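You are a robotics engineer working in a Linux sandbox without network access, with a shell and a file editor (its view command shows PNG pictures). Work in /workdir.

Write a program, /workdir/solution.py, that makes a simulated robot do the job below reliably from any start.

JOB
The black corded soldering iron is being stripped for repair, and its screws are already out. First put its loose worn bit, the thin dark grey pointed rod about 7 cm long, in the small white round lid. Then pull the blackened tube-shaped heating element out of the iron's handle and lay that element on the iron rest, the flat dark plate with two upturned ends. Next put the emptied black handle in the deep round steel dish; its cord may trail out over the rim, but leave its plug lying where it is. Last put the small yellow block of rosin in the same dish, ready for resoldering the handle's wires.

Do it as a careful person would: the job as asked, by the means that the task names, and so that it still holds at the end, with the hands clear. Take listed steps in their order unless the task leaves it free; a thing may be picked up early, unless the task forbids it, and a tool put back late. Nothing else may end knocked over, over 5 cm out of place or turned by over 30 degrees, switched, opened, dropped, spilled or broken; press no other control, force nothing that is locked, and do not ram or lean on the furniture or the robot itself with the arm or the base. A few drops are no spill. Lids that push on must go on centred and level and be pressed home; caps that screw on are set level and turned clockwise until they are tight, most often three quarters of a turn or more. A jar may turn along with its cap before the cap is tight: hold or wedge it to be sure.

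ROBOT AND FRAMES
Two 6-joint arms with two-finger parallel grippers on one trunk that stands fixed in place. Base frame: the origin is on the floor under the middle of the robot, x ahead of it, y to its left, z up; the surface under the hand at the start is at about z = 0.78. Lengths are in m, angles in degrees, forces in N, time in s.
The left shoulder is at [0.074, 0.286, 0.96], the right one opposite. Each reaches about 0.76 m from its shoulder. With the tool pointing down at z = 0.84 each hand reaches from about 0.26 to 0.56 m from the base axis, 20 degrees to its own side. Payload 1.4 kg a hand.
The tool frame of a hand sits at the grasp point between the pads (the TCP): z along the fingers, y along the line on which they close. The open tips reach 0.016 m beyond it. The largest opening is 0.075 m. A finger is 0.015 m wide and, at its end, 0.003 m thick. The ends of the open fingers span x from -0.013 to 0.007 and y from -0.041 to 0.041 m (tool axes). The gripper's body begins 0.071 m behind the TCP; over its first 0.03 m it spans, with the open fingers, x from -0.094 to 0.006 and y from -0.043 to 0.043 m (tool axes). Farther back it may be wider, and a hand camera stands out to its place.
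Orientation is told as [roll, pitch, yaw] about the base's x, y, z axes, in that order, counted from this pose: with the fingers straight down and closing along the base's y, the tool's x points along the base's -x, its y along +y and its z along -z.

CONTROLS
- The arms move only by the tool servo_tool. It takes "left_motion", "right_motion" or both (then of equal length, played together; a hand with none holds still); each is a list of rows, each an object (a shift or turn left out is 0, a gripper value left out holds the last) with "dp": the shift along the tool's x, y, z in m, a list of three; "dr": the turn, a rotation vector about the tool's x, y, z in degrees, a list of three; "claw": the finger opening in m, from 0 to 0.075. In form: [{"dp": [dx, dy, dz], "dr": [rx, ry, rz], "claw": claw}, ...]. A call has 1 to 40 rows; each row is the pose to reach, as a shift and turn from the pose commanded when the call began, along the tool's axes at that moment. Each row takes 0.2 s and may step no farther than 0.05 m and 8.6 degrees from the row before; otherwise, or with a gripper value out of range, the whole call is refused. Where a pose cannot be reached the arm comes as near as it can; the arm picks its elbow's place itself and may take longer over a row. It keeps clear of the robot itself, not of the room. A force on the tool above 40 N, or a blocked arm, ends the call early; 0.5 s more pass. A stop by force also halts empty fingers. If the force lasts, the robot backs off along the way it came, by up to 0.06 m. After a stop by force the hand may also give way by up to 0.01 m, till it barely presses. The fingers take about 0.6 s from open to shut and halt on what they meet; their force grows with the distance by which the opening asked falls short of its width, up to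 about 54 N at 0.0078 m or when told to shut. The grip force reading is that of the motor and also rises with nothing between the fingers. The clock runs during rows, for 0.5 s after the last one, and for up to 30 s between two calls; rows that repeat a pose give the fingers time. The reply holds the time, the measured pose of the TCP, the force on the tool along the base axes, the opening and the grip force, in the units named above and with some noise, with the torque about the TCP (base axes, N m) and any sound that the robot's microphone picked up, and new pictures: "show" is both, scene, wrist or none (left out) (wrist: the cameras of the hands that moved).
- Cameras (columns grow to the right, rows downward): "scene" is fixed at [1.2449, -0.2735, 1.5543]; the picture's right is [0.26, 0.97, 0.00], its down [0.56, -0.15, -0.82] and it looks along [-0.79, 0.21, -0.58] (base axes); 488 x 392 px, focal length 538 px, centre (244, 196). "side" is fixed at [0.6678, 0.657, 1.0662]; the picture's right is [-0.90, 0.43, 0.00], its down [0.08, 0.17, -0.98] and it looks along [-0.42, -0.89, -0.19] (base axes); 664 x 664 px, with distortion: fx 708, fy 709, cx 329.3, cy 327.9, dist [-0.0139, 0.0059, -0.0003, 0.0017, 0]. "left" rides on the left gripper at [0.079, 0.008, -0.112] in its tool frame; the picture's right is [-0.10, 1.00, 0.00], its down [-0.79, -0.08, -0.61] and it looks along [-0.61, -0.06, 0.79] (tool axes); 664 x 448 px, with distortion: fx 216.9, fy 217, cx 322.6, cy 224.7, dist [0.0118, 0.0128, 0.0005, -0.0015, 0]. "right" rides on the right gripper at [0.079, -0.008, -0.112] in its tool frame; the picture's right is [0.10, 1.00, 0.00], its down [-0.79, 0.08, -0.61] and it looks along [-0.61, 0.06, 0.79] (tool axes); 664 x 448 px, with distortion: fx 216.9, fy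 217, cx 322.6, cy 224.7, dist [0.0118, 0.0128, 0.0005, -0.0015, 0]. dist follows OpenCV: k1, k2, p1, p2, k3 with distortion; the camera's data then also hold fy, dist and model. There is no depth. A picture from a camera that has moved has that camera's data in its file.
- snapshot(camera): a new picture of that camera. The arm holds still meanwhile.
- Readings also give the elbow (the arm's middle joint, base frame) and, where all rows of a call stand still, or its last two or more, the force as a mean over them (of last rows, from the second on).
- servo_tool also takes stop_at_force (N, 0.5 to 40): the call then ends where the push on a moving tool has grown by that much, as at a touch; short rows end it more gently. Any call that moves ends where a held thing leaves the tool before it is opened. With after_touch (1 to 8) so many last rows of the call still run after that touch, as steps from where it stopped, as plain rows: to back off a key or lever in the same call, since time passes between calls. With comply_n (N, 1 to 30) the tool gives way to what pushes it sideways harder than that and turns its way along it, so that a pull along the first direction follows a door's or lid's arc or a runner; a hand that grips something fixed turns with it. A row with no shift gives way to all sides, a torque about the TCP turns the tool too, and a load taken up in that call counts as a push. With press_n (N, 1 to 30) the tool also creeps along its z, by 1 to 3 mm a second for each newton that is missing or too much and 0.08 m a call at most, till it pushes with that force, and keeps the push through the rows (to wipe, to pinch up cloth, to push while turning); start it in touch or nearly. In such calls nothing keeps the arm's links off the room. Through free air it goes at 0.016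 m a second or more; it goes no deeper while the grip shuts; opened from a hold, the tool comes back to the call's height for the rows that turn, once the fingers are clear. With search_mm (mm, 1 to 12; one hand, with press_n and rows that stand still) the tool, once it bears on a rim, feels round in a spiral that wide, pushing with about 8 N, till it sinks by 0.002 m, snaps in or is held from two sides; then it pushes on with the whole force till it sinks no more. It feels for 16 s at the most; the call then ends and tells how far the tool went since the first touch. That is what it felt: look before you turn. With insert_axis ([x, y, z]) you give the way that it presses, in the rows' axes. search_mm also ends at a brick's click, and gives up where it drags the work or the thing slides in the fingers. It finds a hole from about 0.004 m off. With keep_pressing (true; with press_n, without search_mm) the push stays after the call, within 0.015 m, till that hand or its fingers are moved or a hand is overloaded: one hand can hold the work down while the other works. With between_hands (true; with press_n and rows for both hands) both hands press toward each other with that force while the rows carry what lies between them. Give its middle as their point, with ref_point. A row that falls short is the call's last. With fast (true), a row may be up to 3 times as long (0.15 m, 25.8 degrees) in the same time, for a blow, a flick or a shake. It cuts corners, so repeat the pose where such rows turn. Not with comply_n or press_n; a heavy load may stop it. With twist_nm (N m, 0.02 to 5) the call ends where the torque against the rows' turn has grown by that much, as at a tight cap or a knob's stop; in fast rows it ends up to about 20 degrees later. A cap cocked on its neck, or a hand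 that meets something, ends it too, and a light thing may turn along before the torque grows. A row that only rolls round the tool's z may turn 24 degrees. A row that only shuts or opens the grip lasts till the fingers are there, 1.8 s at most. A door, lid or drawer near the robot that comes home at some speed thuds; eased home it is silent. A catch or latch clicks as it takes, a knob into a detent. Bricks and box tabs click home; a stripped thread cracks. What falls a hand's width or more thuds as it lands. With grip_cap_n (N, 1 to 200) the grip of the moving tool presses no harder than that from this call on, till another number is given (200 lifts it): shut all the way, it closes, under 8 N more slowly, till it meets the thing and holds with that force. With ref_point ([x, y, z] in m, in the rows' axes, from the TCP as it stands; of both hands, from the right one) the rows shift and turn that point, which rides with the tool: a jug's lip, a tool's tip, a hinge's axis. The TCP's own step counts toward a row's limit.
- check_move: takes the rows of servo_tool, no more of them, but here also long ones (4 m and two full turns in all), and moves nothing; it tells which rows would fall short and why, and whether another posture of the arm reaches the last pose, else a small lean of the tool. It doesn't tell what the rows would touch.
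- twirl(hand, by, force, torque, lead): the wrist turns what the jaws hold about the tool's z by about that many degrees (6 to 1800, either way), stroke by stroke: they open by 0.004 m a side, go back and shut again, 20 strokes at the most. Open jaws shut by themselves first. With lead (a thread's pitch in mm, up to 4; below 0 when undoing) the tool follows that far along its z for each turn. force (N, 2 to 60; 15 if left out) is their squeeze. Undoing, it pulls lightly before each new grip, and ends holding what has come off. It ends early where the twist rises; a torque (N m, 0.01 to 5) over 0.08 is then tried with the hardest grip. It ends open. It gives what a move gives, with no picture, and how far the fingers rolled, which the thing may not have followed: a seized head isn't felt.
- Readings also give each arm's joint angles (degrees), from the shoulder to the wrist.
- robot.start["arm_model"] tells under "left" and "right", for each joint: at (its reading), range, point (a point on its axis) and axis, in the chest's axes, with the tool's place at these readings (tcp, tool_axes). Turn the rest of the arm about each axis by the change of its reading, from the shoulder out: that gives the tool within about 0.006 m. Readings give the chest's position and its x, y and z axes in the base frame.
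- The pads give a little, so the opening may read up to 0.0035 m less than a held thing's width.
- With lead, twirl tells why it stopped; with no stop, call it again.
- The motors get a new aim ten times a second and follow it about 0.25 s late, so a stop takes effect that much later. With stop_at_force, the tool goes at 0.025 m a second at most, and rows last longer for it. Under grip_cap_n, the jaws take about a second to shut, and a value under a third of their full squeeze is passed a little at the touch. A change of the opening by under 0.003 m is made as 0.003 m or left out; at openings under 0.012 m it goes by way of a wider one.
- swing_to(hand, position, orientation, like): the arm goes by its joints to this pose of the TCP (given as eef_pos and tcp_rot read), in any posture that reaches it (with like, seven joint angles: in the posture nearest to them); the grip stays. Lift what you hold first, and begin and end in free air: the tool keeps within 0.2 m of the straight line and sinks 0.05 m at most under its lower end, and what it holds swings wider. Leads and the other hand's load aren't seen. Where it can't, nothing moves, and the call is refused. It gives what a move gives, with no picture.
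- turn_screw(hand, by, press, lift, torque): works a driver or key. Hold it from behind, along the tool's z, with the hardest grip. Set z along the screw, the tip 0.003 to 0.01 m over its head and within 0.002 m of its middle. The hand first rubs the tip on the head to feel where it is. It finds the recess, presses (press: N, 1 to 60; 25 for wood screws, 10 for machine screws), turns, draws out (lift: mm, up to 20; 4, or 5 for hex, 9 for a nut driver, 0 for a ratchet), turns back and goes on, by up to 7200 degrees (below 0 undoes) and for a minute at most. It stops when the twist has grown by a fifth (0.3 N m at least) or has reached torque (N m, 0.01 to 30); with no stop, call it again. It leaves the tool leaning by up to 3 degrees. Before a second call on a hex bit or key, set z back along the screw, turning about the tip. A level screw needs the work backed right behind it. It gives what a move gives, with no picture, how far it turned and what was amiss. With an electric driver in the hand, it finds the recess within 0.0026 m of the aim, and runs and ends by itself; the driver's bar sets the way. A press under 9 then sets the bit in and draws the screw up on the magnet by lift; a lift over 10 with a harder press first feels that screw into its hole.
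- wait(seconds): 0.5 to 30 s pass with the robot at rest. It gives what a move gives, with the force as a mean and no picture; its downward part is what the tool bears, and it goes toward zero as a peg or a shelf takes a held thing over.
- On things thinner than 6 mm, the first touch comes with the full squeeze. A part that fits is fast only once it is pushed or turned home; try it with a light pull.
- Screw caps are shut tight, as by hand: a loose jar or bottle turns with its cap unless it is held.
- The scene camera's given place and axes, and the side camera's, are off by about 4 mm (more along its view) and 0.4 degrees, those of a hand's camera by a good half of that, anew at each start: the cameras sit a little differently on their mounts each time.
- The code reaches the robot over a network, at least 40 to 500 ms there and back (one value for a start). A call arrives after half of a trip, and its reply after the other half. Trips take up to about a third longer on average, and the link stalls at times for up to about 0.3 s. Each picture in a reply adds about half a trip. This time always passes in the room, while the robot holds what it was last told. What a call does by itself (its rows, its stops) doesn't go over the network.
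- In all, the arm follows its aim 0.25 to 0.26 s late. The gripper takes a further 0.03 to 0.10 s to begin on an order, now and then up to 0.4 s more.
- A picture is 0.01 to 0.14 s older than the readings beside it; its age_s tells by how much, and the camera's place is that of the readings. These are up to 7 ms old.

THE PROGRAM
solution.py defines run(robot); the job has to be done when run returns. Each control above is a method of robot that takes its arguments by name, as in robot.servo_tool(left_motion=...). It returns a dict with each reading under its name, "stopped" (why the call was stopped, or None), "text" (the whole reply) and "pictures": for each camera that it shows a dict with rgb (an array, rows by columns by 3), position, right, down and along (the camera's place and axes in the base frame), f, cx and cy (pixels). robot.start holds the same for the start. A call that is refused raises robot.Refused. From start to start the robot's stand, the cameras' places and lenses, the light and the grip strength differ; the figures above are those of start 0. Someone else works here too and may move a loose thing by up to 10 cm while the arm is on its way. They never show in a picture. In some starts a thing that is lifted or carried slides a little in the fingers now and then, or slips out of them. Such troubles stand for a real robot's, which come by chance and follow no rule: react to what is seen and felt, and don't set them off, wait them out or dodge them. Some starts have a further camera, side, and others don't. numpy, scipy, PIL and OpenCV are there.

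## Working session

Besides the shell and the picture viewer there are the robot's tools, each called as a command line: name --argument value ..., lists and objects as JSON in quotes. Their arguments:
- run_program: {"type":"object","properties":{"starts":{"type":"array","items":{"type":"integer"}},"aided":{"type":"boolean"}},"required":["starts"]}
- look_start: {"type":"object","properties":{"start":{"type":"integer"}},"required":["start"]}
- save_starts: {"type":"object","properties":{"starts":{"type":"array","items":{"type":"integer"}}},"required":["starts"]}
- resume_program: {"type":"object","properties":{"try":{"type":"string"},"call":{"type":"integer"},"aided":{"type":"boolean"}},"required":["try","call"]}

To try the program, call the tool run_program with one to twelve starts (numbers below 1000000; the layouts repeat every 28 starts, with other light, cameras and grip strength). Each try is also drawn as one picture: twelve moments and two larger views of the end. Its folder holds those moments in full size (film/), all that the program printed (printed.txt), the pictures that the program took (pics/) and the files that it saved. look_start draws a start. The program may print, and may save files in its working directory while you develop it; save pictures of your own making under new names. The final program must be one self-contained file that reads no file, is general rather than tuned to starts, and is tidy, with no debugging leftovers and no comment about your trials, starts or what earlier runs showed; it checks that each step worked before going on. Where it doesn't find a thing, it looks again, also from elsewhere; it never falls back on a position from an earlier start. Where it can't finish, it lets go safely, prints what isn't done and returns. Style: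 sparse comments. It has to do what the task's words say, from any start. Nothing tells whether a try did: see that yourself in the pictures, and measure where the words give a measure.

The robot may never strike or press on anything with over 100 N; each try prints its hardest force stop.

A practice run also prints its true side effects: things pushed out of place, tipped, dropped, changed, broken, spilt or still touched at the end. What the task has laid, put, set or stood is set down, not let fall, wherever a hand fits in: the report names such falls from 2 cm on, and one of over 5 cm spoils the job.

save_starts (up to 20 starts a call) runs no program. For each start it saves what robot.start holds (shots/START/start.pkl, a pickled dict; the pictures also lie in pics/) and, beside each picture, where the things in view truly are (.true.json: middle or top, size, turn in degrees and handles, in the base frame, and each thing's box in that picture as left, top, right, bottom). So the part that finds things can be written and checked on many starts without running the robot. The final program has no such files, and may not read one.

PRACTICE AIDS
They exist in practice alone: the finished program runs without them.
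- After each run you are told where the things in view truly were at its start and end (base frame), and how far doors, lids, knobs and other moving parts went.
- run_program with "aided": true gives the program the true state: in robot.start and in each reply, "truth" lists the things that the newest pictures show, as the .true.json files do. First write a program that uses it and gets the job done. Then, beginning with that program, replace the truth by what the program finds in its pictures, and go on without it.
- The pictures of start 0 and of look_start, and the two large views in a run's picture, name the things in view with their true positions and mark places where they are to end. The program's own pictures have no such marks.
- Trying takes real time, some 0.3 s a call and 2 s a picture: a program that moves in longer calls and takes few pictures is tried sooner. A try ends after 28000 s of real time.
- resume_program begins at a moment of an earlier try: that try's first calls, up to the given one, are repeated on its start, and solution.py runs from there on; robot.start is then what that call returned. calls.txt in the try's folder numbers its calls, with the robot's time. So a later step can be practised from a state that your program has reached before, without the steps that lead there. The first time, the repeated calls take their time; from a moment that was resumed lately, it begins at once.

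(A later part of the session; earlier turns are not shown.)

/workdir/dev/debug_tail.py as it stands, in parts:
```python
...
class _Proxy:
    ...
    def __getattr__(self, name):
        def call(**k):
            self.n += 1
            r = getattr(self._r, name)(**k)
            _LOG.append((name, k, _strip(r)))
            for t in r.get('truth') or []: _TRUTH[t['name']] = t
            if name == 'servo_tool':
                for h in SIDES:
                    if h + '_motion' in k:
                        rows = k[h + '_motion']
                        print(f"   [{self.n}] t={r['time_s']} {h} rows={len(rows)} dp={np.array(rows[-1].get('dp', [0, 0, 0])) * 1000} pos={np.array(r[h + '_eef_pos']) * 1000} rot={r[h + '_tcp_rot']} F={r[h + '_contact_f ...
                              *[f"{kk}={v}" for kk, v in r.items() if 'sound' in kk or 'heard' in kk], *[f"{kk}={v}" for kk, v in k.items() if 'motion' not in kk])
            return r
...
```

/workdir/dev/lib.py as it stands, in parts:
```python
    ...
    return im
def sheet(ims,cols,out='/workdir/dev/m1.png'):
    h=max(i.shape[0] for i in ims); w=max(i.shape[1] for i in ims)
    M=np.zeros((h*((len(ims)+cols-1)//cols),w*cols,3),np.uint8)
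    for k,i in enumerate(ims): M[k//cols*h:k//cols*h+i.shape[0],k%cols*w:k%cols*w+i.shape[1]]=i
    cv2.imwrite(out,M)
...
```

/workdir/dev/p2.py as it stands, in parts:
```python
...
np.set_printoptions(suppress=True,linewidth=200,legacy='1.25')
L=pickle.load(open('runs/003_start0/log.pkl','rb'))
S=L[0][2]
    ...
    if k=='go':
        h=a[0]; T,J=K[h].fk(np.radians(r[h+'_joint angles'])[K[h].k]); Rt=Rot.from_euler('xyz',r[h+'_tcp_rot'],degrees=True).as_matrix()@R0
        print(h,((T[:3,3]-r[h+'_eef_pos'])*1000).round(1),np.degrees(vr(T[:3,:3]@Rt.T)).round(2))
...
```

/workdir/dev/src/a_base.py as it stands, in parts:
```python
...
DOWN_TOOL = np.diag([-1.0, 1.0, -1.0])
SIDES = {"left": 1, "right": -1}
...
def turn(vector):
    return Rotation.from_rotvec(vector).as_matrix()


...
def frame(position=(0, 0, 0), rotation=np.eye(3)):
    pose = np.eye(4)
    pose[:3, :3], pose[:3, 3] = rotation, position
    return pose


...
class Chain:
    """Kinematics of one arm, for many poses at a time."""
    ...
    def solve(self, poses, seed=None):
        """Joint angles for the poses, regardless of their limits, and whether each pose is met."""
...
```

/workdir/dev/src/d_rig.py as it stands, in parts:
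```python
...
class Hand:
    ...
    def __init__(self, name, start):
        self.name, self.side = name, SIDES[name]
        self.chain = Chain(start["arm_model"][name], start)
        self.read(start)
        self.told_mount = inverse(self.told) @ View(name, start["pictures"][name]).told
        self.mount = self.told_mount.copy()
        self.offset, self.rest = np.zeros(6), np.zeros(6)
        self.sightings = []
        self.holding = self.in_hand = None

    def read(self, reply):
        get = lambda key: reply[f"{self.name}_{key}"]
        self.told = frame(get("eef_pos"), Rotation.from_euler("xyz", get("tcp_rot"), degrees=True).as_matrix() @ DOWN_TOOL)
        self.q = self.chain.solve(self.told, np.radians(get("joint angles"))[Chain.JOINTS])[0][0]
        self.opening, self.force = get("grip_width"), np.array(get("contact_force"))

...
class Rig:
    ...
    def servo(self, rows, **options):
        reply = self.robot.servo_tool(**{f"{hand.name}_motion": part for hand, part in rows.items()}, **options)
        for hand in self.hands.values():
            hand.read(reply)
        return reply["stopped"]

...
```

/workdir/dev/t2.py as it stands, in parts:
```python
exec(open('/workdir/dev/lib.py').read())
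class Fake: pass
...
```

run_program --starts '[1]' --aided true

```text
start 1: the program ran to its end; ended at 277 s after 169 calls; force stops 0; side effects: none; picture: runs/005_start1/film.png
truly, at the start (base frame, m): old soldering bit middle [0.346, 0.0, 0.783], turned -90.0 degrees; cloudy tub lid middle [0.54, 0.12, 0.785], turned -90.0 degrees; soldering iron middle [0.375, -0.091, 0.796], turned 58.0 degrees; steel parts dish middle [0.58, -0.06, 0.801], turned -90.0 degrees; block of rosin middle [0.3, -0.18, 0.788], turned -90.0 degrees; iron heating element middle [0.461, -0.144, 0.803], turned 58.0 degrees; soldering iron cord middle [0.468, -0.249, 0.773]; soldering iron rest middle [0.43, 0.22, 0.8], turned -90.0 degrees; fan capacitor middle [0.676, 0.121, 0.849], turned -90.0 degrees; new pointed soldering bit middle [0.586, 0.3, 0.783], turned -90.0 degrees
truly, at the end (base frame, m): old soldering bit middle [0.543, 0.122, 0.787], turned -165.0 degrees; cloudy tub lid middle [0.539, 0.121, 0.785], turned -90.0 degrees; soldering iron middle [0.578, -0.065, 0.819], turned 83.0 degrees; steel parts dish middle [0.58, -0.06, 0.801], turned -90.0 degrees; block of rosin middle [0.296, -0.184, 0.788], turned -90.0 degrees; soldering iron cord middle [0.514, -0.253, 0.779]; iron heating element middle [0.429, 0.222, 0.796], turned -90.0 degrees; soldering iron rest middle [0.43, 0.22, 0.8], turned -90.0 degrees; spare heating element middle [0.578, 0.359, 0.793], turned 60.0 degrees; new pointed soldering bit middle [0.586, 0.3, 0.783], turned -90.0 degrees; stick of solder middle [0.59, 0.42, 0.782], turned -84.0 degrees; spare fuse carrier middle [0.683, 0.31, 0.787], turned -80.0 degrees; old toothbrush middle [0.735, -0.223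, 0.787], turned -68.0 degrees; fan capacitor middle [0.676, 0.121, 0.849], turned -90.0 degrees
truly, parts that move: amplifier treble knob turns from -135 (shut) to 135 (open) degrees: -0 at the start, -0 to -0 on the way, -0 at the end; amplifier bass knob turns from -135 (shut) to 135 (open) degrees: -0 at the start, -0 to -0 on the way, -0 at the end; test board main switch turns from -8 (shut) to 8 (open) degrees: -8 at the start, -8 to -8 on the way, -8 at the end
hift=[-0.2 -0.3 -0.1] 0.0deg keys=13
   [153] t=249.8 right rows=1 dp=[ 7.5 -2.2  2.4] pos=[559.9 -60.3 814.8] rot=[0.1, -41.1, 1.1] F=[3.8, 1.8, 3.7] w=24.1 
   [154] t=251.0 right rows=1 dp=[ 7.5 -2.6  1. ] pos=[559.8 -60.7 814.6] rot=[-0.4, -41.2, 1.6] F=[1.4, 0.6, 4.4] w=24.1 
   [155] t=252.2 right rows=1 dp=[ 7.3 -2.2  0.9] pos=[560.3 -61.2 814.1] rot=[-0.4, -41.2, 1.6] F=[0.5, 0.6, 4.2] w=24.1 
   [156] t=254.2 right rows=5 dp=[10.  -1.6  3.2] pos=[559.5 -61.  813.2] rot=[-0.3, -41.4, 1.7] F=[-4.2, -1.6, 6.0] w=24.1 
     look[157] right located=True shift=[0.3 0.7 0.8] 0.3deg keys=13
       HELD handle [584.9 -59.4 817.8] h=0 s=-5 err=[ 4.9 -2.4 -0.2] [0.59] in_hand [-19.1   0.   21.9] 49.2
   [160] t=258.9 right rows=3 dp=[0 0 0] pos=[554.4 -62.6 806.3] rot=[-0.8, -40.0, 2.2] F=[-0.2, 0.1, 2.1] w=38.0 
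   [161] t=261.5 right rows=8 dp=[-39.1  -0.5 -46.3] pos=[543.7 -69.1 839.3] rot=[-2.8, -36.4, 3.5] F=[0.7, 0.5, -1.8] w=38.0 
     look[162] right located=True shift=[-0.9  0.9 -0.9] 0.2deg keys=13
       rest [429.6 219.  782. ] h=-1 s=0 err=[-0.4 -1. ] [0.67, 0.69] 
       handle [584.9 -59.4 817.8] h=0 s=-5 err=[ 6.9  5.6 -1.2] [0.4, 0.28, 0.21, 0.16, 0.2, 0.13, 0.2] LOST
GRASP rosin 17.03 right [ 0.  -5.8  8. ] [ 0.   6.4 -7.7] 0.035
   [165] t=272.1 right rows=29 dp=[ 195.6 -111.4 -147.4] pos=[ 308.2 -185.7  849.8] rot=[0.9, -42.0, 85.0] F=[2.6, 1.9, -1.1] w=53.1 
     look[166] right located=True shift=[5.5 1.4 6.7] 0.8deg keys=13
       rest [429.7 217.  782. ] h=0 s=0 err=[-0.3 -3. ] [0.69, 0.69] 
       rosin [ 296.8 -185.6  788. ] h=-5 s=0 err=[ 0.8 -1.6  0. ] [0.29, 0.29, 0.1, 0.08, 0.07, 0.07, 0.08] LOST
       element [431.7 213.1 797.7] h=172 s=-10 err=[ 2.7 -8.9  1.7] [0.62] 
       handle [584.9 -59.4 817.8] h=0 s=-5 err=[ 6.9  5.6 -1.2] [0.39, 0.3, 0.29, 0.36, 0.27, 0.2, 0.34] LOST
   [169] t=276.9 right rows=1 dp=[ 7.2 -0.2  8. ] pos=[ 308.  -186.   842.1] rot=[0.6, -42.1, 85.2] F=[-0.2, 1.1, 3.6] w=53.1 
Traceback (most recent call last):
  File "solution.py", line 1341, in run
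    _run(_Proxy(robot))
    ~~~~^^^^^^^^^^^^^^^
  File "solution.py", line 1228, in run
    job.transfer(ROSIN)
    ~~~~~~~~~~~~^^^^^^^
  File "solution.py", line 1161, in transfer
    hand = self.pick(shape, [hand for hand in self.rig.hands.values() if not hand.holding], then)
  File "solution.py", line 1114, in pick
    raise Setback(f"the {shape.name} is not where it was")
<run_path>.Setback: the rosin is not where it was

cpu 41 calls 170 pictures 106
```

View /workdir/runs/005_start1/film.png

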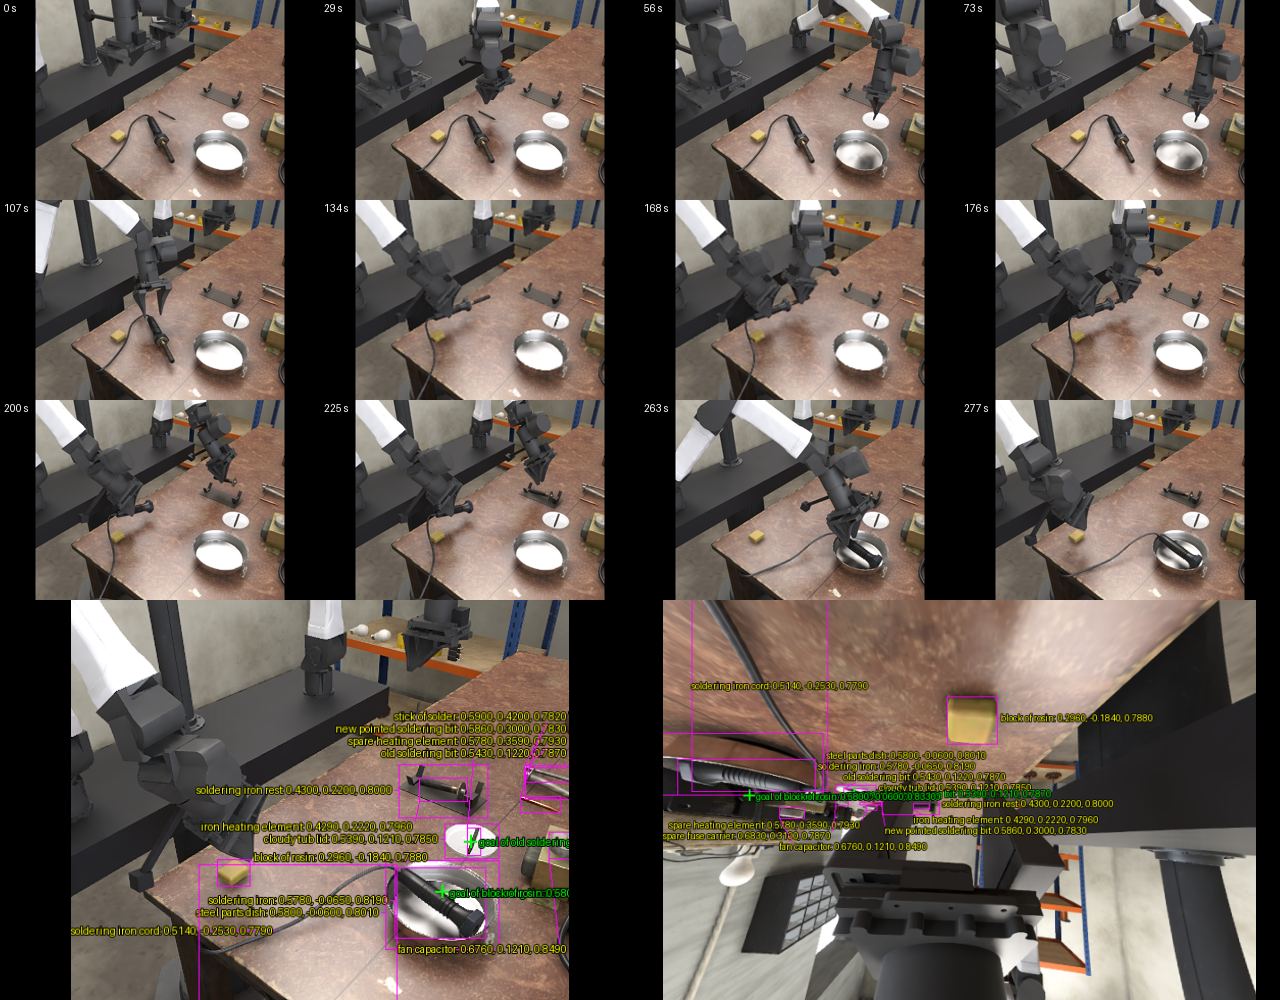

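```bash
cd /workdir; cut -c1-190 runs/005_start1/printed.txt | head -170
```

```text
   [1] t=1.8 left rows=5 dp=[-40.1  49.6  63.3] pos=[297.7 129.8 953.5] rot=[-0.4, -0.3, 0.0] F=[0.0, -0.9, 1.3] w=74.9 
   [1] t=1.8 right rows=5 dp=[-3.5 18.9 62.6] pos=[ 301.4 -131.4  954.2] rot=[0.4, -0.1, 0.3] F=[0.6, -0.5, 1.6] w=74.9 
   [4] t=5.5 left rows=6 dp=[-102.1   10.4   24.1] pos=[401.5 138.6 928.2] rot=[-0.1, -0.2, 0.0] F=[-8.8, 3.5, -2.3] w=74.9 
   [4] t=5.5 right rows=6 dp=[-98.4  -9.3  24.4] pos=[ 396.4 -138.7  926.3] rot=[-0.1, -0.4, -0.4] F=[-9.2, -3.6, -2.3] w=74.9 
   [7] t=9.8 left rows=9 dp=[ 41.4 161.4 -22.2] pos=[361.8 302.  947.7] rot=[0.7, 1.2, 0.0] F=[1.2, -0.5, -0.3] w=74.9 
   [7] t=9.8 right rows=9 dp=[  35.1 -161.6  -23.7] pos=[ 363.5 -300.3  949.2] rot=[-0.6, 1.1, -0.1] F=[3.7, -0.5, 1.6] w=74.9 
map [('scene', True), ('right', True), ('left', True), ('side', True), ('left', True), ('right', True), ('left', True), ('right', True), ('left', True), ('right', True)] [('left', array([ 0.
       dish [578.4 -62.5 822. ] h=0 s=0 err=[-1.6 -2.5] [0.69, 0.16, 0.14, 0.12, 0.17, 0.16] 
       lid [540.4 118.2 790. ] h=0 s=0 err=[ 0.4 -1.8] [0.67, 0.13, 0.13, 0.15, 0.09, 0.13] 
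       rest [429.9 217.4 782. ] h=0 s=0 err=[-0.1 -2.6] [0.7, 0.27, 0.22, 0.22, 0.32, 0.25] 
       iron [374.8 -93.8 796. ] h=-31 s=4 err=[-0.2 -2.8  0. ] [0.65, 0.28, 0.25, 0.23, 0.21, 0.18] 
       rosin [ 300.4 -182.2  788. ] h=0 s=0 err=[ 0.4 -2.2  0. ] [0.5, 0.15, 0.11, 0.08, 0.08, 0.09] 
       bit [346.1  -2.4 783.5] h=-0 s=0 err=[ 0.1 -2.4  0.5] [0.4, 0.44, 0.68, 0.48, 0.42, 0.45] 
GRASP bit 0.08 left [-6.4  0.  13.7] [ 2.6 -0.  -9.7] 0.007
   [10] t=23.5 right rows=5 dp=[ 73.2  -7.9 -31.7] pos=[ 294.  -307.5  982.6] rot=[1.5, 1.7, 0.7] F=[2.5, 0.7, 1.1] w=74.9 
   [11] t=27.8 left rows=16 dp=[  20.5 -303.    97.9] pos=[338.6   1.4 851.9] rot=[-1.5, -16.3, -0.4] F=[-1.2, 1.9, 0.6] w=29.0 
     look[12] left located=True shift=[ 2.3 12.1 -1.2] 1.5deg keys=10
       rosin [ 300.1 -182.3  788. ] h=0 s=0 err=[ 0.1 -2.3  0. ] [0.37, 0.44] 
   [15] t=32.8 left rows=5 dp=[ 11.  -12.5  34.9] pos=[341.5 -13.8 820.5] rot=[-3.1, -17.5, -0.1] F=[0.6, 0.5, 1.9] w=29.0 
     look[16] left located=True shift=[0.4 0.9 0.1] 0.0deg keys=10
       rosin [ 299.2 -181.7  788. ] h=5 s=0 err=[-0.8 -1.7  0. ] [0.39] 
   [19] t=37.5 left rows=3 dp=[ 9.   1.6 14.8] pos=[337.6 -12.7 803.8] rot=[-2.8, -16.7, 0.2] F=[3.0, -2.9, 3.3] w=29.0 
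     look[20] left located=True shift=[0.4 0.7 0.5] 0.1deg keys=10
       rosin [ 300.7 -181.5  788. ] h=-2 s=0 err=[ 0.7 -1.5  0. ] [0.4] 
   [23] t=41.7 left rows=1 dp=[ 0.8 -1.   0.5] pos=[337.3 -12.8 803.5] rot=[-2.8, -16.6, 0.0] F=[-4.0, 5.5, 2.3] w=29.0 
   [24] t=43.5 left rows=3 dp=[0 0 0] pos=[337.5 -13.5 803.6] rot=[-2.9, -16.5, 0.2] F=[-1.9, 3.5, 3.8] w=5.3 
   [25] t=45.5 left rows=5 dp=[ -6.   -0.9 -20.9] pos=[333.   -7.9 808.6] rot=[-1.2, -15.0, -0.3] F=[-0.2, 0.1, -2.5] w=5.3 
     look[26] left located=True shift=[-0.6 -0.4 -0.7] 0.1deg keys=10
       dish [580.  -62.9 822. ] h=0 s=0 err=[ 0.  -2.9] [0.68, 0.68] 
       iron [376.2 -94.2 796. ] h=-31 s=4 err=[ 1.2 -3.2  0. ] [0.71, 0.68] 
       HELD bit [341.3   3.3 787.2] h=0 s=-2 err=[ 1.3 -1.7 -0.8] [0.71] in_hand [-2.3 -0.  16.3] 15.4
   [29] t=54.3 left rows=24 dp=[-206.4  122.7   29.7] pos=[543.2 105.4 843.4] rot=[3.1, -19.3, -76.9] F=[3.1, -1.5, 0.8] w=5.3 
     look[30] left located=True shift=[ -1.2 -10.6   5.5] 0.4deg keys=11
       rosin [ 300.  -183.3  788. ] h=-5 s=0 err=[ 0.  -3.3  0. ] [0.49, 0.41] 
       HELD bit [541.7 100.  824.6] h=-75 s=3 err=[-1.3 -5.  -0.4] [0.83] in_hand [-2.2  0.  16.6] 14.0
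   [33] t=62.9 left rows=23 dp=[17.6 -4.2 12.3] pos=[532.4 117.8 813.8] rot=[-1.4, -14.5, -0.8] F=[-1.5, 0.7, -1.5] w=5.3 
     look[34] left located=True shift=[ 1.4  0.2 -1.1] 0.4deg keys=12
       dish [579.4 -61.4 822. ] h=0 s=0 err=[-0.6 -1.4] [0.7, 0.7] 
       HELD bit [535.2 119.1 795.2] h=-1 s=-3 err=[ 0.2 -2.9  0.2] [0.84] in_hand [-2.   0.  15.3] 15.2
   [37] t=71.5 left rows=23 dp=[-10.7   4.   -9.4] pos=[542.4 122.6 825.5] rot=[2.9, -16.6, -75.5] F=[2.6, -0.7, -1.7] w=5.3 
     look[38] left located=True shift=[-1.1 -0.6 -0.1] 0.4deg keys=13
       iron [375.1 -93.6 796. ] h=-32 s=4 err=[ 0.1 -2.6  0. ] [0.67, 0.68] 
       HELD bit [540.6 118.  806.3] h=-74 s=-0 err=[-0.4 -4.  -0.7] [0.83] in_hand [-1.8  0.  15.8] 15.0
   [41] t=75.5 left rows=1 dp=[-0.3 -0.8 -0.6] pos=[539.9 122.1 825.3] rot=[2.1, -17.2, -76.1] F=[-6.7, 2.1, -2.1] w=5.3 
   [42] t=76.7 left rows=1 dp=[-0.4  1.8 -0.7] pos=[542.  122.6 828.5] rot=[2.3, -17.4, -76.1] F=[-2.9, 0.7, -2.3] w=5.3 
   [43] t=77.9 left rows=1 dp=[ 0.5 -0.5  2.3] pos=[544.9 121.1 834.5] rot=[2.7, -17.6, -76.2] F=[-6.8, 2.6, -0.6] w=5.3 
   [44] t=79.9 left rows=5 dp=[ 9.5 -3.9 23.4] pos=[540.5 122.8 812. ] rot=[2.0, -17.1, -76.0] F=[-2.6, 0.4, 1.6] w=5.3 
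     look[45] left located=True shift=[0.6 0.3 1.3] 0.1deg keys=13
   [46] t=82.2 left rows=1 dp=[0.6 0.3 5.2] pos=[540.3 122.5 807.5] rot=[1.8, -17.0, -76.0] F=[-2.3, 1.1, 1.4] w=5.3 
   [47] t=83.6 left rows=2 dp=[0.6 0.6 4.6] pos=[543.4 120.7 805.2] rot=[2.5, -17.2, -76.2] F=[-0.3, -1.3, 0.5] w=5.3 
     look[48] left located=True shift=[0.3 1.3 0.2] 0.1deg keys=13
       rest [431.1 216.6 782. ] h=-0 s=0 err=[ 1.1 -3.4] [0.68, 0.68] 
       HELD bit [542.2 117.6 787.2] h=-75 s=1 err=[-0.8 -4.4  0.2] [0.85] in_hand [-1.8  0.  16. ] 14.3
   [51] t=88.3 left rows=3 dp=[0 0 0] pos=[545.4 120.9 805. ] rot=[2.9, -17.3, -76.4] F=[2.5, -1.5, 1.3] w=19.1 
   [52] t=90.9 left rows=8 dp=[-17.8   2.8 -57.1] pos=[542.7 122.  851.2] rot=[1.7, -16.5, -76.1] F=[-2.2, 0.2, -1.9] w=19.1 
     look[53] left located=True shift=[-0.1 -0.5 -1.2] 0.0deg keys=13
       lid [539.2 118.  790. ] h=0 s=0 err=[ 0.2 -3. ] [0.72, 0.64] 
       rest [429.7 217.2 782. ] h=0 s=0 err=[-0.3 -2.8] [0.67, 0.67] 
       bit [542.6 118.2 787.2] h=-75 s=1 err=[-0.4 -3.8  0.2] [0.82, 0.82] 
GRASP iron 0.73 right [-26.3   0.    3.3] [ 5.7 -0.  -8.2] 0.024
   [56] t=100.9 left rows=23 dp=[ 198.5 -193.4 -194.3] pos=[293.1 310.  978.9] rot=[-0.9, -3.4, -1.2] F=[3.2, -0.6, 0.6] w=19.1 
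   [57] t=105.3 right rows=17 dp=[-67.4 223.1 149.4] pos=[347.3 -81.3 838.5] rot=[-4.7, -36.5, -27.6] F=[-3.4, -5.2, 0.3] w=47.9 
     look[58] right located=True shift=[-1.6  4.5 -1.7] 0.9deg keys=13
       rosin [ 300.5 -182.2  788. ] h=-6 s=0 err=[ 0.5 -2.2  0. ] [0.31, 0.21, 0.06, 0.03, 0.05, 0.05, 0.08] LOST
   [61] t=110.6 right rows=5 dp=[14.   3.2 31.7] pos=[356.9 -80.  808.8] rot=[-1.8, -37.2, -29.4] F=[1.8, 2.8, 0.3] w=47.9 
     look[62] right located=True shift=[-1.2  1.  -0.4] 0.3deg keys=13
       rosin [ 300.5 -182.2  788. ] h=-6 s=0 err=[ 0.5 -2.2  0. ] [0.33, 0.21, 0.21, 0.09, 0.04, 0.07, 0.07] LOST
   [65] t=115.6 right rows=3 dp=[ 8.  -4.8 14.3] pos=[356.9 -86.8 792.8] rot=[-3.4, -36.9, -28.9] F=[-1.4, 0.6, 3.4] w=47.9 
     look[66] right located=True shift=[ 0.3 -0.1 -0.1] 0.0deg keys=13
       iron [376.3 -94.2 796. ] h=-32 s=4 err=[ 1.3 -3.2  0. ] [0.71, 0.69] 
       rosin [ 301.4 -181.   788. ] h=-2 s=0 err=[ 1.4 -1.   0. ] [0.33] 
   [69] t=120.5 right rows=3 dp=[0 0 0] pos=[357.4 -86.5 792.8] rot=[-3.3, -37.0, -29.0] F=[-0.8, -1.1, 2.4] w=24.1 
   [70] t=122.5 right rows=5 dp=[-13.6  -0.9 -17.9] pos=[350.9 -92.  801.9] rot=[-6.0, -36.0, -27.3] F=[0.4, 0.1, -5.1] w=24.1 
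     look[71] right located=True shift=[-0.  -0.1 -0.4] 0.1deg keys=13
       lid [540.2 120.  790. ] h=0 s=0 err=[ 1.2 -1. ] [0.77, 0.75] 
       rosin [ 301.4 -181.   788. ] h=-2 s=0 err=[4.4 2.  0. ] [0.32, 0.21, 0.07, 0.08, 0.03, 0.09, 0.06] LOST
       HELD iron [368.5 -99.2 804.2] h=-32 s=2 err=[-0.5 -3.2  0.2] [0.69] in_hand [-17.8   0.   15.9] 36.4
   [74] t=134.0 right rows=36 dp=[ 23.5 -66.7 -43.1] pos=[ 277.5 -125.2  828.4] rot=[2.4, -35.6, 73.9] F=[0.8, 1.3, -1.3] w=24.1 
     look[75] right located=True shift=[ 4.6 -1.3  4.9] 0.9deg keys=13
       rosin [ 301.4 -181.   788. ] h=-2 s=0 err=[5.4 3.  0. ] [0.25, 0.21, 0.06, 0.05, 0.07, 0.06, 0.08] LOST
       HELD iron [ 283.3 -100.9  829.4] h=74 s=-0 err=[ 0.3  0.1 -0.6] [0.73] in_hand [-18.6   0.   16.6] 36.1
   [78] t=144.8 left rows=33 dp=[ -26.4 -277.5  102.3] pos=[319.   35.6 882.5] rot=[2.6, -25.9, -106.7] F=[-2.7, 2.8, -0.3] w=37.3 
     look[79] left located=True shift=[-1.8  7.3 -4.4] 0.8deg keys=13
     look[80] right located=True shift=[-0. -0. -0.] 0.0deg keys=13
       dish [578.5 -62.5 822. ] h=0 s=0 err=[-1.5 -2.5] [0.72, 0.7] 
       rosin [ 301.4 -181.   788. ] h=-2 s=0 err=[5.4 3.  0. ] [0.25, 0.25, 0.05, 0.05, 0.08, 0.04, 0.09] LOST
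       HELD iron [ 282.1 -105.1  831.2] h=74 s=-1 err=[-0.9 -4.1  1.2] [0.73] in_hand [-16.3  -0.   12.6] 36.7
   [83] t=151.2 left rows=6 dp=[-15.6   4.5  33.7] pos=[317.8   5.3 860.8] rot=[3.7, -28.4, -109.2] F=[-1.7, 2.5, 0.4] w=37.3 
     look[84] left located=True shift=[0.1 1.  0. ] 0.2deg keys=13
     look[85] right located=True shift=[ 0.  -0.1 -0. ] 0.0deg keys=13
       rosin [ 301.4 -181.   788. ] h=-2 s=0 err=[5.4 3.  0. ] [0.25, 0.25, 0.06, 0.06, 0.08, 0.04, 0.08] LOST
       HELD iron [ 282.  -105.6  831.3] h=74 s=-1 err=[-1.  -4.6  1.3] [0.69] in_hand [-16.2  -0.   12.4] 37.1
   [88] t=157.1 left rows=4 dp=[ 0.9 -2.  19.9] pos=[316.1  -4.9 845.3] rot=[3.3, -29.3, -108.5] F=[-1.1, 2.2, 0.0] w=37.3 
     look[89] left located=True shift=[0.6 0.2 0.2] 0.1deg keys=13
     look[90] right located=True shift=[ 0.1 -0.   0.1] 0.0deg keys=13
       rosin [ 301.4 -181.   788. ] h=-2 s=0 err=[5.4 3.  0. ] [0.25, 0.25, 0.07, 0.07, 0.03, 0.09, 0.06] LOST
       bit [542.9 117.  787.2] h=-75 s=1 err=[-0.1 -5.   0.2] [0.83, 0.82] 
       HELD iron [ 282.  -105.5  831.4] h=74 s=-1 err=[-1.  -4.5  1.4] [0.69] in_hand [-16.3  -0.   12.4] 36.9
   [93] t=162.4 left rows=1 dp=[ 2.2 -3.1  1.3] pos=[315.   -4.9 844.7] rot=[3.2, -29.2, -108.5] F=[2.8, -1.6, 0.8] w=37.3 
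   [94] t=163.7 left rows=1 dp=[ 2.2 -2.   0.7] pos=[312.9  -3.8 842.4] rot=[2.8, -28.5, -108.0] F=[0.9, -1.1, 1.4] w=37.3 
   [95] t=164.9 left rows=1 dp=[ 0.8  0.4 -1. ] pos=[313.   -3.6 842.4] rot=[2.7, -28.5, -108.0] F=[0.7, 0.3, 0.2] w=37.3 
   [96] t=166.7 left rows=3 dp=[0 0 0] pos=[312.5  -2.5 840.5] rot=[2.7, -28.5, -108.0] F=[1.6, -0.4, 1.1] w=13.5 
   [97] t=168.4 left rows=4 dp=[ 7.2 -0.  -3.6] pos=[313.6  -1.5 838.7] rot=[2.9, -29.2, -108.0] F=[2.2, -5.6, 0.4] w=13.5 
   [99] t=170.9 left rows=4 dp=[ 7.2 -0.  -3.7] pos=[315.6   1.7 838.8] rot=[3.3, -29.8, -108.3] F=[1.5, -5.7, 0.1] w=13.5 
   [101] t=173.5 left rows=4 dp=[ 7.1 -0.  -3.8] pos=[318.5   6.4 841.1] rot=[3.7, -30.5, -108.6] F=[-0.9, -5.2, 0.8] w=13.5 
   [103] t=176.0 left rows=4 dp=[ 7.1 -0.  -3.9] pos=[321.4   9.  841.8] rot=[3.9, -31.1, -108.9] F=[1.1, -6.2, -0.2] w=13.5 
   [105] t=178.6 left rows=4 dp=[ 7.  -0.1 -3.9] pos=[323.5  14.  843.7] rot=[4.2, -31.9, -109.2] F=[0.9, -7.7, -0.1] w=13.5 
   [107] t=181.1 left rows=4 dp=[ 7.  -0.1 -4. ] pos=[325.3  18.4 845.4] rot=[4.3, -32.7, -109.4] F=[0.4, -9.2, -1.1] w=13.5 
   [109] t=183.6 left rows=4 dp=[ 6.9 -0.1 -4.1] pos=[326.7  21.6 847.2] rot=[4.5, -33.7, -109.6] F=[1.7, -10.1, -0.5] w=13.9 
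   [111] t=186.1 left rows=4 dp=[ 6.8 -0.1 -4.3] pos=[329.2  25.2 848.8] rot=[4.7, -34.6, -110.0] F=[0.3, -10.1, 0.4] w=13.9 
     look[113] left located=True shift=[-1.7 -6.   1.4] 1.0deg keys=13
     look[114] right located=True shift=[-0.3  1.3  0.5] 0.4deg keys=13
       rosin [ 301.4 -181.   788. ] h=-2 s=0 err=[5.4 3.  0. ] [0.28, 0.28, 0.06, 0.06, 0.06, 0.06, 0.06] LOST
       HELD element [322.1   7.9 835.9] h=73 s=-2 err=[-3.9 -9.1 -4.1] [0.64] in_hand [-13.5  -0.   18.1] -30.9
       HELD handle [297.4 -83.6 844.1] h=75 s=-3 err=[-0.6 -3.6  1.1] [0.7] in_hand [-15.5   0.   15.3] 45.2
   [117] t=198.8 left rows=34 dp=[181.2  18.8 -98.2] pos=[405.5 251.5 844.8] rot=[8.1, -41.1, -5.6] F=[0.1, -0.8, 2.5] w=13.5  heard=pop
     look[118] left located=True shift=[ 0.9 -2.9 -0. ] 0.8deg keys=13
       lid [538.4 119.7 790. ] h=0 s=0 err=[-0.6 -1.3] [0.41, 0.49] 
       rosin [ 297.7 -183.7  788. ] h=-5 s=0 err=[1.7 0.3 0. ] [0.37] 
       HELD element [423.  250.9 834.8] h=179 s=-6 err=[ 2.  -2.1 -2.2] [0.7] in_hand [-11.5   0.   15.3] -32.6
       HELD handle [287.2 -96.6 832.5] h=75 s=-10 err=[ 0.2 -2.6  0.5] [0.83] in_hand [-13.8  -0.   16.8] 48.0
   [121] t=203.4 left rows=4 dp=[  4.4 -35.   15.7] pos=[413.2 221.  825.1] rot=[0.2, -43.0, 0.7] F=[0.1, 0.3, 2.6] w=13.5 
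     look[122] left located=True shift=[0.2 3.  0.7] 0.4deg keys=13
       lid [537.9 119.2 790. ] h=0 s=0 err=[-1.1 -1.8] [0.42, 0.35] 
       HELD element [432.8 223.6 815.5] h=-179 s=-10 err=[ 4.8 -2.4 -1.5] [0.67] in_hand [-12.8   0.   16. ] -30.7
       HELD handle [287.  -96.8 832.1] h=75 s=-10 err=[ 0.  -1.8  0.1] [0.84] in_hand [-13.8   0.   17. ] 48.2
   [125] t=207.4 left rows=1 dp=[ 0.9 -5.9 -2.1] pos=[408.4 216.5 822.9] rot=[-0.8, -40.9, 0.1] F=[-3.4, 2.3, 0.4] w=13.5 
   [126] t=208.7 left rows=1 dp=[-4.1 -1.5 -0.5] pos=[412.1 214.9 826. ] rot=[-1.1, -41.3, 0.3] F=[-4.8, 3.0, 0.1] w=13.5 
   [127] t=210.4 left rows=4 dp=[11.6  0.4 11.9] pos=[414.4 213.9 814.1] rot=[-1.0, -41.3, 0.3] F=[-0.1, 0.1, 1.8] w=13.5 
     look[128] left located=True shift=[-0.  -0.1  0.5] 0.0deg keys=13
   [129] t=212.6 left rows=1 dp=[6.4 1.3 2.5] pos=[409.1 215.8 807.2] rot=[-0.5, -41.0, 0.0] F=[3.0, -0.8, 0.8] w=13.5 
   [130] t=213.8 left rows=1 dp=[-2.2 -0.7  0.8] pos=[408.8 215.4 806.2] rot=[-0.4, -40.8, -0.1] F=[-3.0, 1.6, 1.0] w=13.5 
   [131] t=215.0 left rows=1 dp=[-3.  -0.3  0.2] pos=[410.9 215.  807.4] rot=[-0.5, -41.1, 0.0] F=[-2.4, 1.2, -0.2] w=13.5 
   [132] t=216.4 left rows=2 dp=[1.9 0.1 2.7] pos=[414.2 215.  805.8] rot=[-0.9, -41.7, 0.5] F=[-2.7, 0.5, 4.9] w=13.5 
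     look[133] left located=True shift=[-0.2 -0.5  0.1] 0.1deg keys=13
       lid [537.9 119.  790. ] h=0 s=0 err=[-1.1 -2. ] [0.43, 0.3] 
       bit [542.4 118.2 787.2] h=-76 s=1 err=[-0.6 -3.8  0.2] [0.81, 0.81] 
       HELD element [433.5 216.7 797.7] h=-180 s=-10 err=[ 3.5 -2.3 -0.3] [0.69] in_hand [-14.   -0.   14.8] -29.2
       HELD handle [286.3 -97.3 831.4] h=75 s=-10 err=[-0.7 -2.3  0.4] [0.84] in_hand [-13.9   0.   17.2] 48.3
   [136] t=221.1 left rows=3 dp=[0 0 0] pos=[414.4 214.2 806.1] rot=[-0.8, -41.8, 0.3] F=[-1.2, 1.0, 2.3] w=27.4 
   [137] t=223.8 left rows=8 dp=[-38.9  -0.6 -43.7] pos=[412.1 214.7 857.7] rot=[-0.6, -41.1, 0.1] F=[0.1, 0.5, -1.8] w=27.4 
     look[138] left located=True shift=[-0.2  0.2 -2.3] 0.1deg keys=13
       lid [537.2 118.8 790. ] h=0 s=0 err=[-1.8 -2.2] [0.43, 0.22] 
       rosin [ 297.9 -183.3  788. ] h=-7 s=0 err=[1.9 0.7 0. ] [0.34, 0.34] 
       element [428.5 217.  797.7] h=179 s=-10 err=[-0.5 -5.   1.7] [0.47] 
       HELD handle [286.  -97.6 831.1] h=75 s=-10 err=[ 0.  -1.6  0.1] [0.84] in_hand [-14.   -0.   17.1] 48.3
   [141] t=230.3 left rows=12 dp=[   9.6   92.8 -170.5] pos=[293.2 307.6 981.9] rot=[-0.1, -3.6, 0.0] F=[-3.3, -1.8, -2.9] w=27.4 
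   [142] t=235.4 right rows=20 dp=[ -97.8 -254.5   45.9] pos=[549.5 -80.1 852.9] rot=[0.1, -38.3, 16.5] F=[3.3, 1.8, -0.6] w=24.1 
     look[143] right located=True shift=[-3.8 -5.1 -7.4] 0.7deg keys=13
       lid [539.3 119.8 790. ] h=0 s=0 err=[ 0.3 -1.2] [0.77, 0.32] 
       rosin [ 296.8 -185.6  788. ] h=-6 s=0 err=[ 0.8 -1.6  0. ] [0.48, 0.48] 
       HELD handle [566.  -71.6 854.7] h=15 s=-8 err=[-2.  -1.6 -0.3] [0.3] in_hand [-14.   -0.   17.1] 48.3
   [146] t=240.3 right rows=5 dp=[-11.5  12.3   1.5] pos=[555.6 -69.3 857.8] rot=[-1.1, -39.5, 2.1] F=[-8.1, -5.1, -0.1] w=24.1 
     look[147] right located=True shift=[ 0.6 -2.2 -0.7] 0.2deg keys=13
       HELD handle [573.8 -68.4 860.1] h=-0 s=-6 err=[-2.2 -2.4 -0.9] [0.34] in_hand [-14.   -0.   17.1] 48.3
   [150] t=244.5 right rows=1 dp=[-0.8  6.2 -1.7] pos=[554.8 -64.2 859.1] rot=[-0.8, -39.7, 1.8] F=[-4.0, -3.0, -0.5] w=24.1 
   [151] t=247.5 right rows=10 dp=[31.4  1.5 37.7] pos=[559.  -60.7 815.8] rot=[-0.1, -40.6, 1.3] F=[-1.3, -0.9, 1.3] w=24.1 
     look[152] right located=True shift=[-0.2 -0.3 -0.1] 0.0deg keys=13
   [153] t=249.8 right rows=1 dp=[ 7.5 -2.2  2.4] pos=[559.9 -60.3 814.8] rot=[0.1, -41.1, 1.1] F=[3.8, 1.8, 3.7] w=24.1 
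   [154] t=251.0 right rows=1 dp=[ 7.5 -2.6  1. ] pos=[559.8 -60.7 814.6] rot=[-0.4, -41.2, 1.6] F=[1.4, 0.6, 4.4] w=24.1 
   [155] t=252.2 right rows=1 dp=[ 7.3 -2.2  0.9] pos=[560.3 -61.2 814.1] rot=[-0.4, -41.2, 1.6] F=[0.5, 0.6, 4.2] w=24.1 
   [156] t=254.2 right rows=5 dp=[10.  -1.6  3.2] pos=[559.5 -61.  813.2] rot=[-0.3, -41.4, 1.7] F=[-4.2, -1.6, 6.0] w=24.1 
     look[157] right located=True shift=[0.3 0.7 0.8] 0.3deg keys=13
       HELD handle [584.9 -59.4 817.8] h=0 s=-5 err=[ 4.9 -2.4 -0.2] [0.59] in_hand [-19.1   0.   21.9] 49.2
   [160] t=258.9 right rows=3 dp=[0 0 0] pos=[554.4 -62.6 806.3] rot=[-0.8, -40.0, 2.2] F=[-0.2, 0.1, 2.1] w=38.0 
   [161] t=261.5 right rows=8 dp=[-39.1  -0.5 -46.3] pos=[543.7 -69.1 839.3] rot=[-2.8, -36.4, 3.5] F=[0.7, 0.5, -1.8] w=38.0 
     look[162] right located=True shift=[-0.9  0.9 -0.9] 0.2deg keys=13
       rest [429.6 219.  782. ] h=-1 s=0 err=[-0.4 -1. ] [0.67, 0.69] 
       handle [584.9 -59.4 817.8] h=0 s=-5 err=[ 6.9  5.6 -1.2] [0.4, 0.28, 0.21, 0.16, 0.2, 0.13, 0.2] LOST
GRASP rosin 17.03 right [ 0.  -5.8  8. ] [ 0.   6.4 -7.7] 0.035
```

```bash
cd /workdir; cat > dev/c1.py <<'E'
exec(open('/workdir/dev/lib.py').read())
LOG,VIEWS=pickle.load(open(sys.argv[1]+'/log.pkl','rb'))
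st=LOG[0][2]
import matplotlib; matplotlib.use('Agg'); import matplotlib.pyplot as plt
fig,ax=plt.subplots(6,2,figsize=(16,12))
for c,h in enumerate(SIDES):
    ch=Chain(st['arm_model'][h],st)
    told=lambda r: frame(r[h+'_eef_pos'],Rotation.from_euler('xyz',r[h+'_tcp_rot'],degrees=True).as_matrix()@DOWN_TOOL)
    cmd=told(st); q=np.radians(st[h+'_joint angles'])[Chain.JOINTS]; q=ch.solve(cmd,q)[0][0]; qc=q.copy()
    R=[]; n=0
    for name,k,r in LOG[1:]:
        if name=='state': continue
        n+=1
        if name!='servo_tool' or h+'_motion' not in k: continue
        w=k[h+'_motion'][-1]
        cmd=cmd@frame(w.get('dp',[0,0,0]),turn(np.radians(w.get('dr',[0,0,0]))))
        qn=ch.solve(told(r),np.radians(r[h+'_joint angles'])[Chain.JOINTS])[0][0]; qcn=ch.solve(cmd,qn)[0][0]
        R.append(np.r_[n,np.degrees(qcn-qn),np.degrees(qn-q),np.degrees(qcn-qc)]); q,qc=qn,qcn
    R=np.array(R)
    for j in range(6):
        ax[j,c].plot(R[:,0],R[:,1+j],'k-',lw=.5); ax[j,c].scatter(R[:,0],R[:,1+j],c=np.clip(R[:,7+j],-.3,.3),cmap='coolwarm'); ax[j,c].grid()
plt.tight_layout(); plt.savefig('dev/m1.png',dpi=80)
E
python3 dev/c1.py runs/005_start1
```

```text
Traceback (most recent call last):
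  File "/workdir/dev/c1.py", line 4, in <module>
    import matplotlib; matplotlib.use('Agg'); import matplotlib.pyplot as plt
    ^^^^^^^^^^^^^^^^^
ModuleNotFoundError: No module named 'matplotlib'
```

```bash
cd /workdir; python3 - <<'E'
s=open('dev/c1.py').read()
s=s.replace("import matplotlib; matplotlib.use('Agg'); import matplotlib.pyplot as plt\nfig,ax=plt.subplots(6,2,figsize=(16,12))\n","")
s=s[:s.index("    for j in range(6):")]+'''    print(h)
    for r in R: print(int(r[0]),' '.join(f'{a:5.2f}' for a in r[1:7]),' | ',' '.join(f'{a:6.2f}' for a in r[7:13]))
'''
open('dev/c1.py','w').write(s)
E
python3 dev/c1.py runs/005_start1
```

```text
left
1 -0.14  0.91 -0.26 -0.18  0.19 -0.14  |  -10.67  -0.05  13.74 -13.75   0.26 -10.47
4 -0.15  0.69 -0.48  0.45  0.27 -0.15  |   -8.33  21.06 -23.78   2.96   0.17  -8.33
7 -0.03 -0.92  0.66 -0.44 -0.20 -0.03  |  -22.72 -15.71  18.59  -1.45   0.72 -22.72
11  0.24  0.41  0.05 -0.70  0.34  0.16  |   47.03  12.29   3.70 -29.63  10.01  45.24
15  0.24  0.91  0.37 -0.60 -0.09  0.38  |    1.08   3.94   1.71  -7.42   0.06   0.94
19  0.25  1.06  0.17 -0.47 -0.26  0.27  |    0.14   1.69   1.38  -2.21  -0.27   0.62
23  0.32  1.20  0.01 -0.44 -0.38  0.25  |    0.00   0.05  -0.02  -0.00  -0.12  -0.18
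24  0.33  1.09  0.23 -0.58 -0.28  0.06  |   -0.01   0.12  -0.22   0.14  -0.10   0.19
25  0.38 -1.05 -0.29 -0.11 -0.25  0.14  |   -0.06  -0.20  -1.19   3.59  -0.05  -0.10
29 -0.17  0.60 -0.28  0.27 -0.36 -0.15  |  -26.89  19.83 -43.29  20.77 -24.24 -100.11
33 -0.06 -1.02  0.15 -0.37  0.33  0.47  |   -0.66   1.16   4.48  -6.01  17.54  72.60
37 -0.13 -1.17  0.39 -0.19 -0.47 -0.15  |   -0.38  -0.38  -2.07   4.55 -15.42 -72.78
41 -0.18 -0.61 -0.84  0.58 -0.35 -0.19  |   -0.18  -0.21   0.41   0.27  -1.11  -0.82
42 -0.08 -0.10 -1.30  0.85 -0.16 -0.14  |   -0.15   0.07  -0.84   0.52  -0.08  -0.08
43 -0.03  0.21 -0.03  0.06 -0.03 -0.16  |    0.06   0.21  -1.73   1.07   0.06   0.07
44  0.00  0.70 -0.30 -0.22  0.07 -0.17  |    0.00   0.71   3.75  -3.62   0.04  -0.01
46  0.08  0.82 -0.38 -0.44  0.23 -0.16  |    0.03   0.52   0.03  -0.33  -0.03  -0.02
47  0.01  0.84  0.05 -0.38  0.16 -0.26  |    0.14   0.36  -0.09  -0.96   0.23   0.11
51  0.07  0.74  0.17 -0.06  0.06 -0.10  |   -0.06   0.10  -0.12  -0.32   0.10  -0.17
52  0.08 -0.56 -0.38  0.37  0.05 -0.03  |   -0.00  -0.84  -9.12  11.37   0.01  -0.06
56 -0.12 -0.42  0.38  0.08  0.21  0.42  |  -22.66 -58.98  57.73   8.74  11.52  50.80
78  0.13  0.43 -0.30 -0.44 -0.61 -0.56  |   44.01  18.44   1.95 -31.03 -21.05 -58.14
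83  0.17  0.61 -0.35 -0.19 -0.53  0.12  |    2.70   4.48  -0.12  -6.79  -1.61   1.27
88  0.33  0.63  0.07 -0.19 -0.10  0.26  |    0.92   2.47   0.61  -3.89  -0.51   1.80
93  0.45  0.61  0.41 -0.13  0.38  0.44  |    0.14  -0.00   0.13  -0.03   0.08   0.08
94  0.23  0.42  0.56 -0.13  0.22  0.09  |    0.34   0.15   0.19   0.08   0.63   0.53
95  0.06  0.19  0.81 -0.31  0.13 -0.16  |   -0.05   0.06  -0.10   0.16  -0.07  -0.09
96  0.13  0.21  0.30  0.16  0.15 -0.10  |   -0.06  -0.01   0.51  -0.47  -0.02  -0.07
97 -0.50 -0.33  0.46  1.37  0.53 -1.03  |   -0.47  -0.08   0.77  -1.07  -0.63  -0.22
99 -0.85 -0.46  0.50  2.18  0.90 -1.43  |   -0.76  -0.46   0.82  -0.61  -0.62  -0.79
101 -0.91 -0.29  0.63  2.51  1.47 -1.56  |   -1.09  -0.75   0.67  -0.07  -0.82  -1.09
103 -1.22 -0.72  1.22  2.82  2.00 -1.84  |   -0.85  -0.14   0.15   0.01  -0.77  -0.96
105 -1.28 -0.53  1.14  3.24  2.76 -1.97  |   -1.13  -0.74   0.77  -0.05  -0.99  -1.15
107 -1.41 -0.51  1.26  3.51  3.57 -2.19  |   -1.07  -0.54   0.51   0.17  -1.04  -1.08
109 -1.67 -0.48  1.26  4.11  4.51 -2.66  |   -0.96  -0.55   0.57  -0.11  -1.15  -0.85
111 -1.80 -0.70  1.55  4.39  5.47 -2.74  |   -1.11  -0.28   0.21   0.27  -1.18  -1.27
117 -0.12  0.63  0.22 -0.86  0.31  0.19  |  -24.50 -15.54  27.25 -34.57  44.09  71.89
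121 -0.01  0.30  0.24 -0.75 -0.47 -0.06  |    3.00   5.50   0.69  -7.88  -1.41   6.66
125  0.21  0.18 -0.51 -0.06 -0.16  0.09  |    0.10   0.06  -0.81   2.54  -1.77  -0.02
126  0.38  0.09 -0.54  0.31  0.20  0.16  |    0.04   0.00  -0.74   0.30  -0.05   0.10
127  0.44  0.50  0.36 -0.79  0.38  0.12  |    0.11   2.86   0.28  -3.11   0.17   0.09
129  0.41  0.70 -0.04 -0.78  0.32  0.17  |    0.10   0.59   1.41  -1.61   0.29  -0.08
130  0.28  0.63 -0.32 -0.86  0.20  0.17  |    0.09   0.22  -0.11   0.11   0.05   0.04
131  0.19  0.52 -0.32 -0.85  0.07  0.18  |   -0.03   0.05  -0.27  -0.09   0.01  -0.01
132  0.28  0.49 -0.09 -0.52  0.00  0.08  |   -0.19   0.78  -0.02  -1.41  -0.05   0.11
136  0.12  0.49 -0.06 -0.47 -0.09  0.13  |    0.16  -0.01  -0.03  -0.05   0.09  -0.05
137  0.11 -0.53 -0.47  0.26 -0.01  0.13  |   -0.01  -9.99  -4.67  15.37  -0.10  -0.02
141 -0.24  0.42 -0.50  0.22 -0.28 -0.32  |  -18.58  -6.80 -31.11  74.29 -10.67 -14.63
right
1  0.45  0.21  0.71 -0.64  0.30  0.75  |    2.32   1.95  10.83 -13.37  -0.02   2.22
4 -0.15  1.02 -1.34  0.90  0.08 -0.25  |   -7.42  19.08 -20.41   1.29   0.55  -6.72
7 -0.15 -0.81  0.67 -0.46 -0.29 -0.36  |  -22.81 -14.21  15.54   0.10   0.34 -23.11
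10 -0.27 -0.83  0.84  0.12 -0.19 -0.63  |   -2.49 -14.97  10.32   5.32  -2.00  -3.29
57  0.17 -0.09  0.35 -0.86  0.28  0.10  |   49.84  21.48   8.73 -37.13  37.86  78.00
61 -0.12  0.53  0.40 -0.39  0.05 -0.06  |   -0.95   3.18   3.44  -9.70  -0.00  -1.11
65 -0.02  0.63  0.20 -0.15 -0.14  0.15  |   -0.74   2.28   0.81  -1.98  -0.01  -0.34
69 -0.03  0.58  0.26 -0.08 -0.22  0.10  |    0.01   0.05  -0.06  -0.07   0.08   0.05
70 -0.01 -1.26 -0.37  0.08  0.15  0.18  |   -0.03  -1.24  -0.88   4.42  -0.38  -0.10
74 -0.35 -1.04  0.12 -1.31 -1.00 -0.78  |  -16.99 -29.29  32.68 -23.66 -62.30 -113.37
142 -0.22  0.03 -0.27 -1.14  0.30  0.10  |   -3.61  40.48 -60.38   7.08  31.50  46.75
146  0.15  0.15 -0.67 -1.08  0.58  0.54  |    3.35   3.12  -6.61   5.48  12.20  14.28
150  0.23  0.13 -0.63 -1.32  0.57  0.41  |    0.55   0.15  -0.49   0.26   0.30   0.63
151  0.19  0.41 -0.11 -1.36  0.49  0.12  |    0.11   4.30   3.32  -8.61   0.05   0.17
153  0.15  0.57  0.41 -0.79  0.25 -0.18  |    0.03   0.02   0.47  -1.00   0.14   0.02
154  0.04  0.71  0.86 -0.13 -0.23 -0.13  |    0.06   0.00   0.09  -0.10   0.23  -0.33
155  0.01  0.75  1.38  0.60 -0.65 -0.03  |   -0.08   0.09  -0.03  -0.08  -0.05  -0.07
156 -0.06  1.37  1.51  1.39 -1.03  0.17  |    0.05  -0.18   0.67  -0.74  -0.05  -0.11
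160 -0.07  0.96  1.26  0.61 -0.68  0.12  |    0.01   0.41   0.24   0.78  -0.35   0.06
161 -0.02 -0.93 -0.44  0.26 -0.46  0.09  |   -0.12  -3.26  -3.98  11.15  -0.27  -0.04
165 -0.23 -0.71  0.50  0.43 -0.42 -0.49  |  -20.86 -42.56  58.43   6.01 -58.43 -94.49
169 -0.13  0.01  0.59 -0.22 -0.36 -0.37  |   -0.09   1.02   1.16  -2.35  -0.06  -0.11
```

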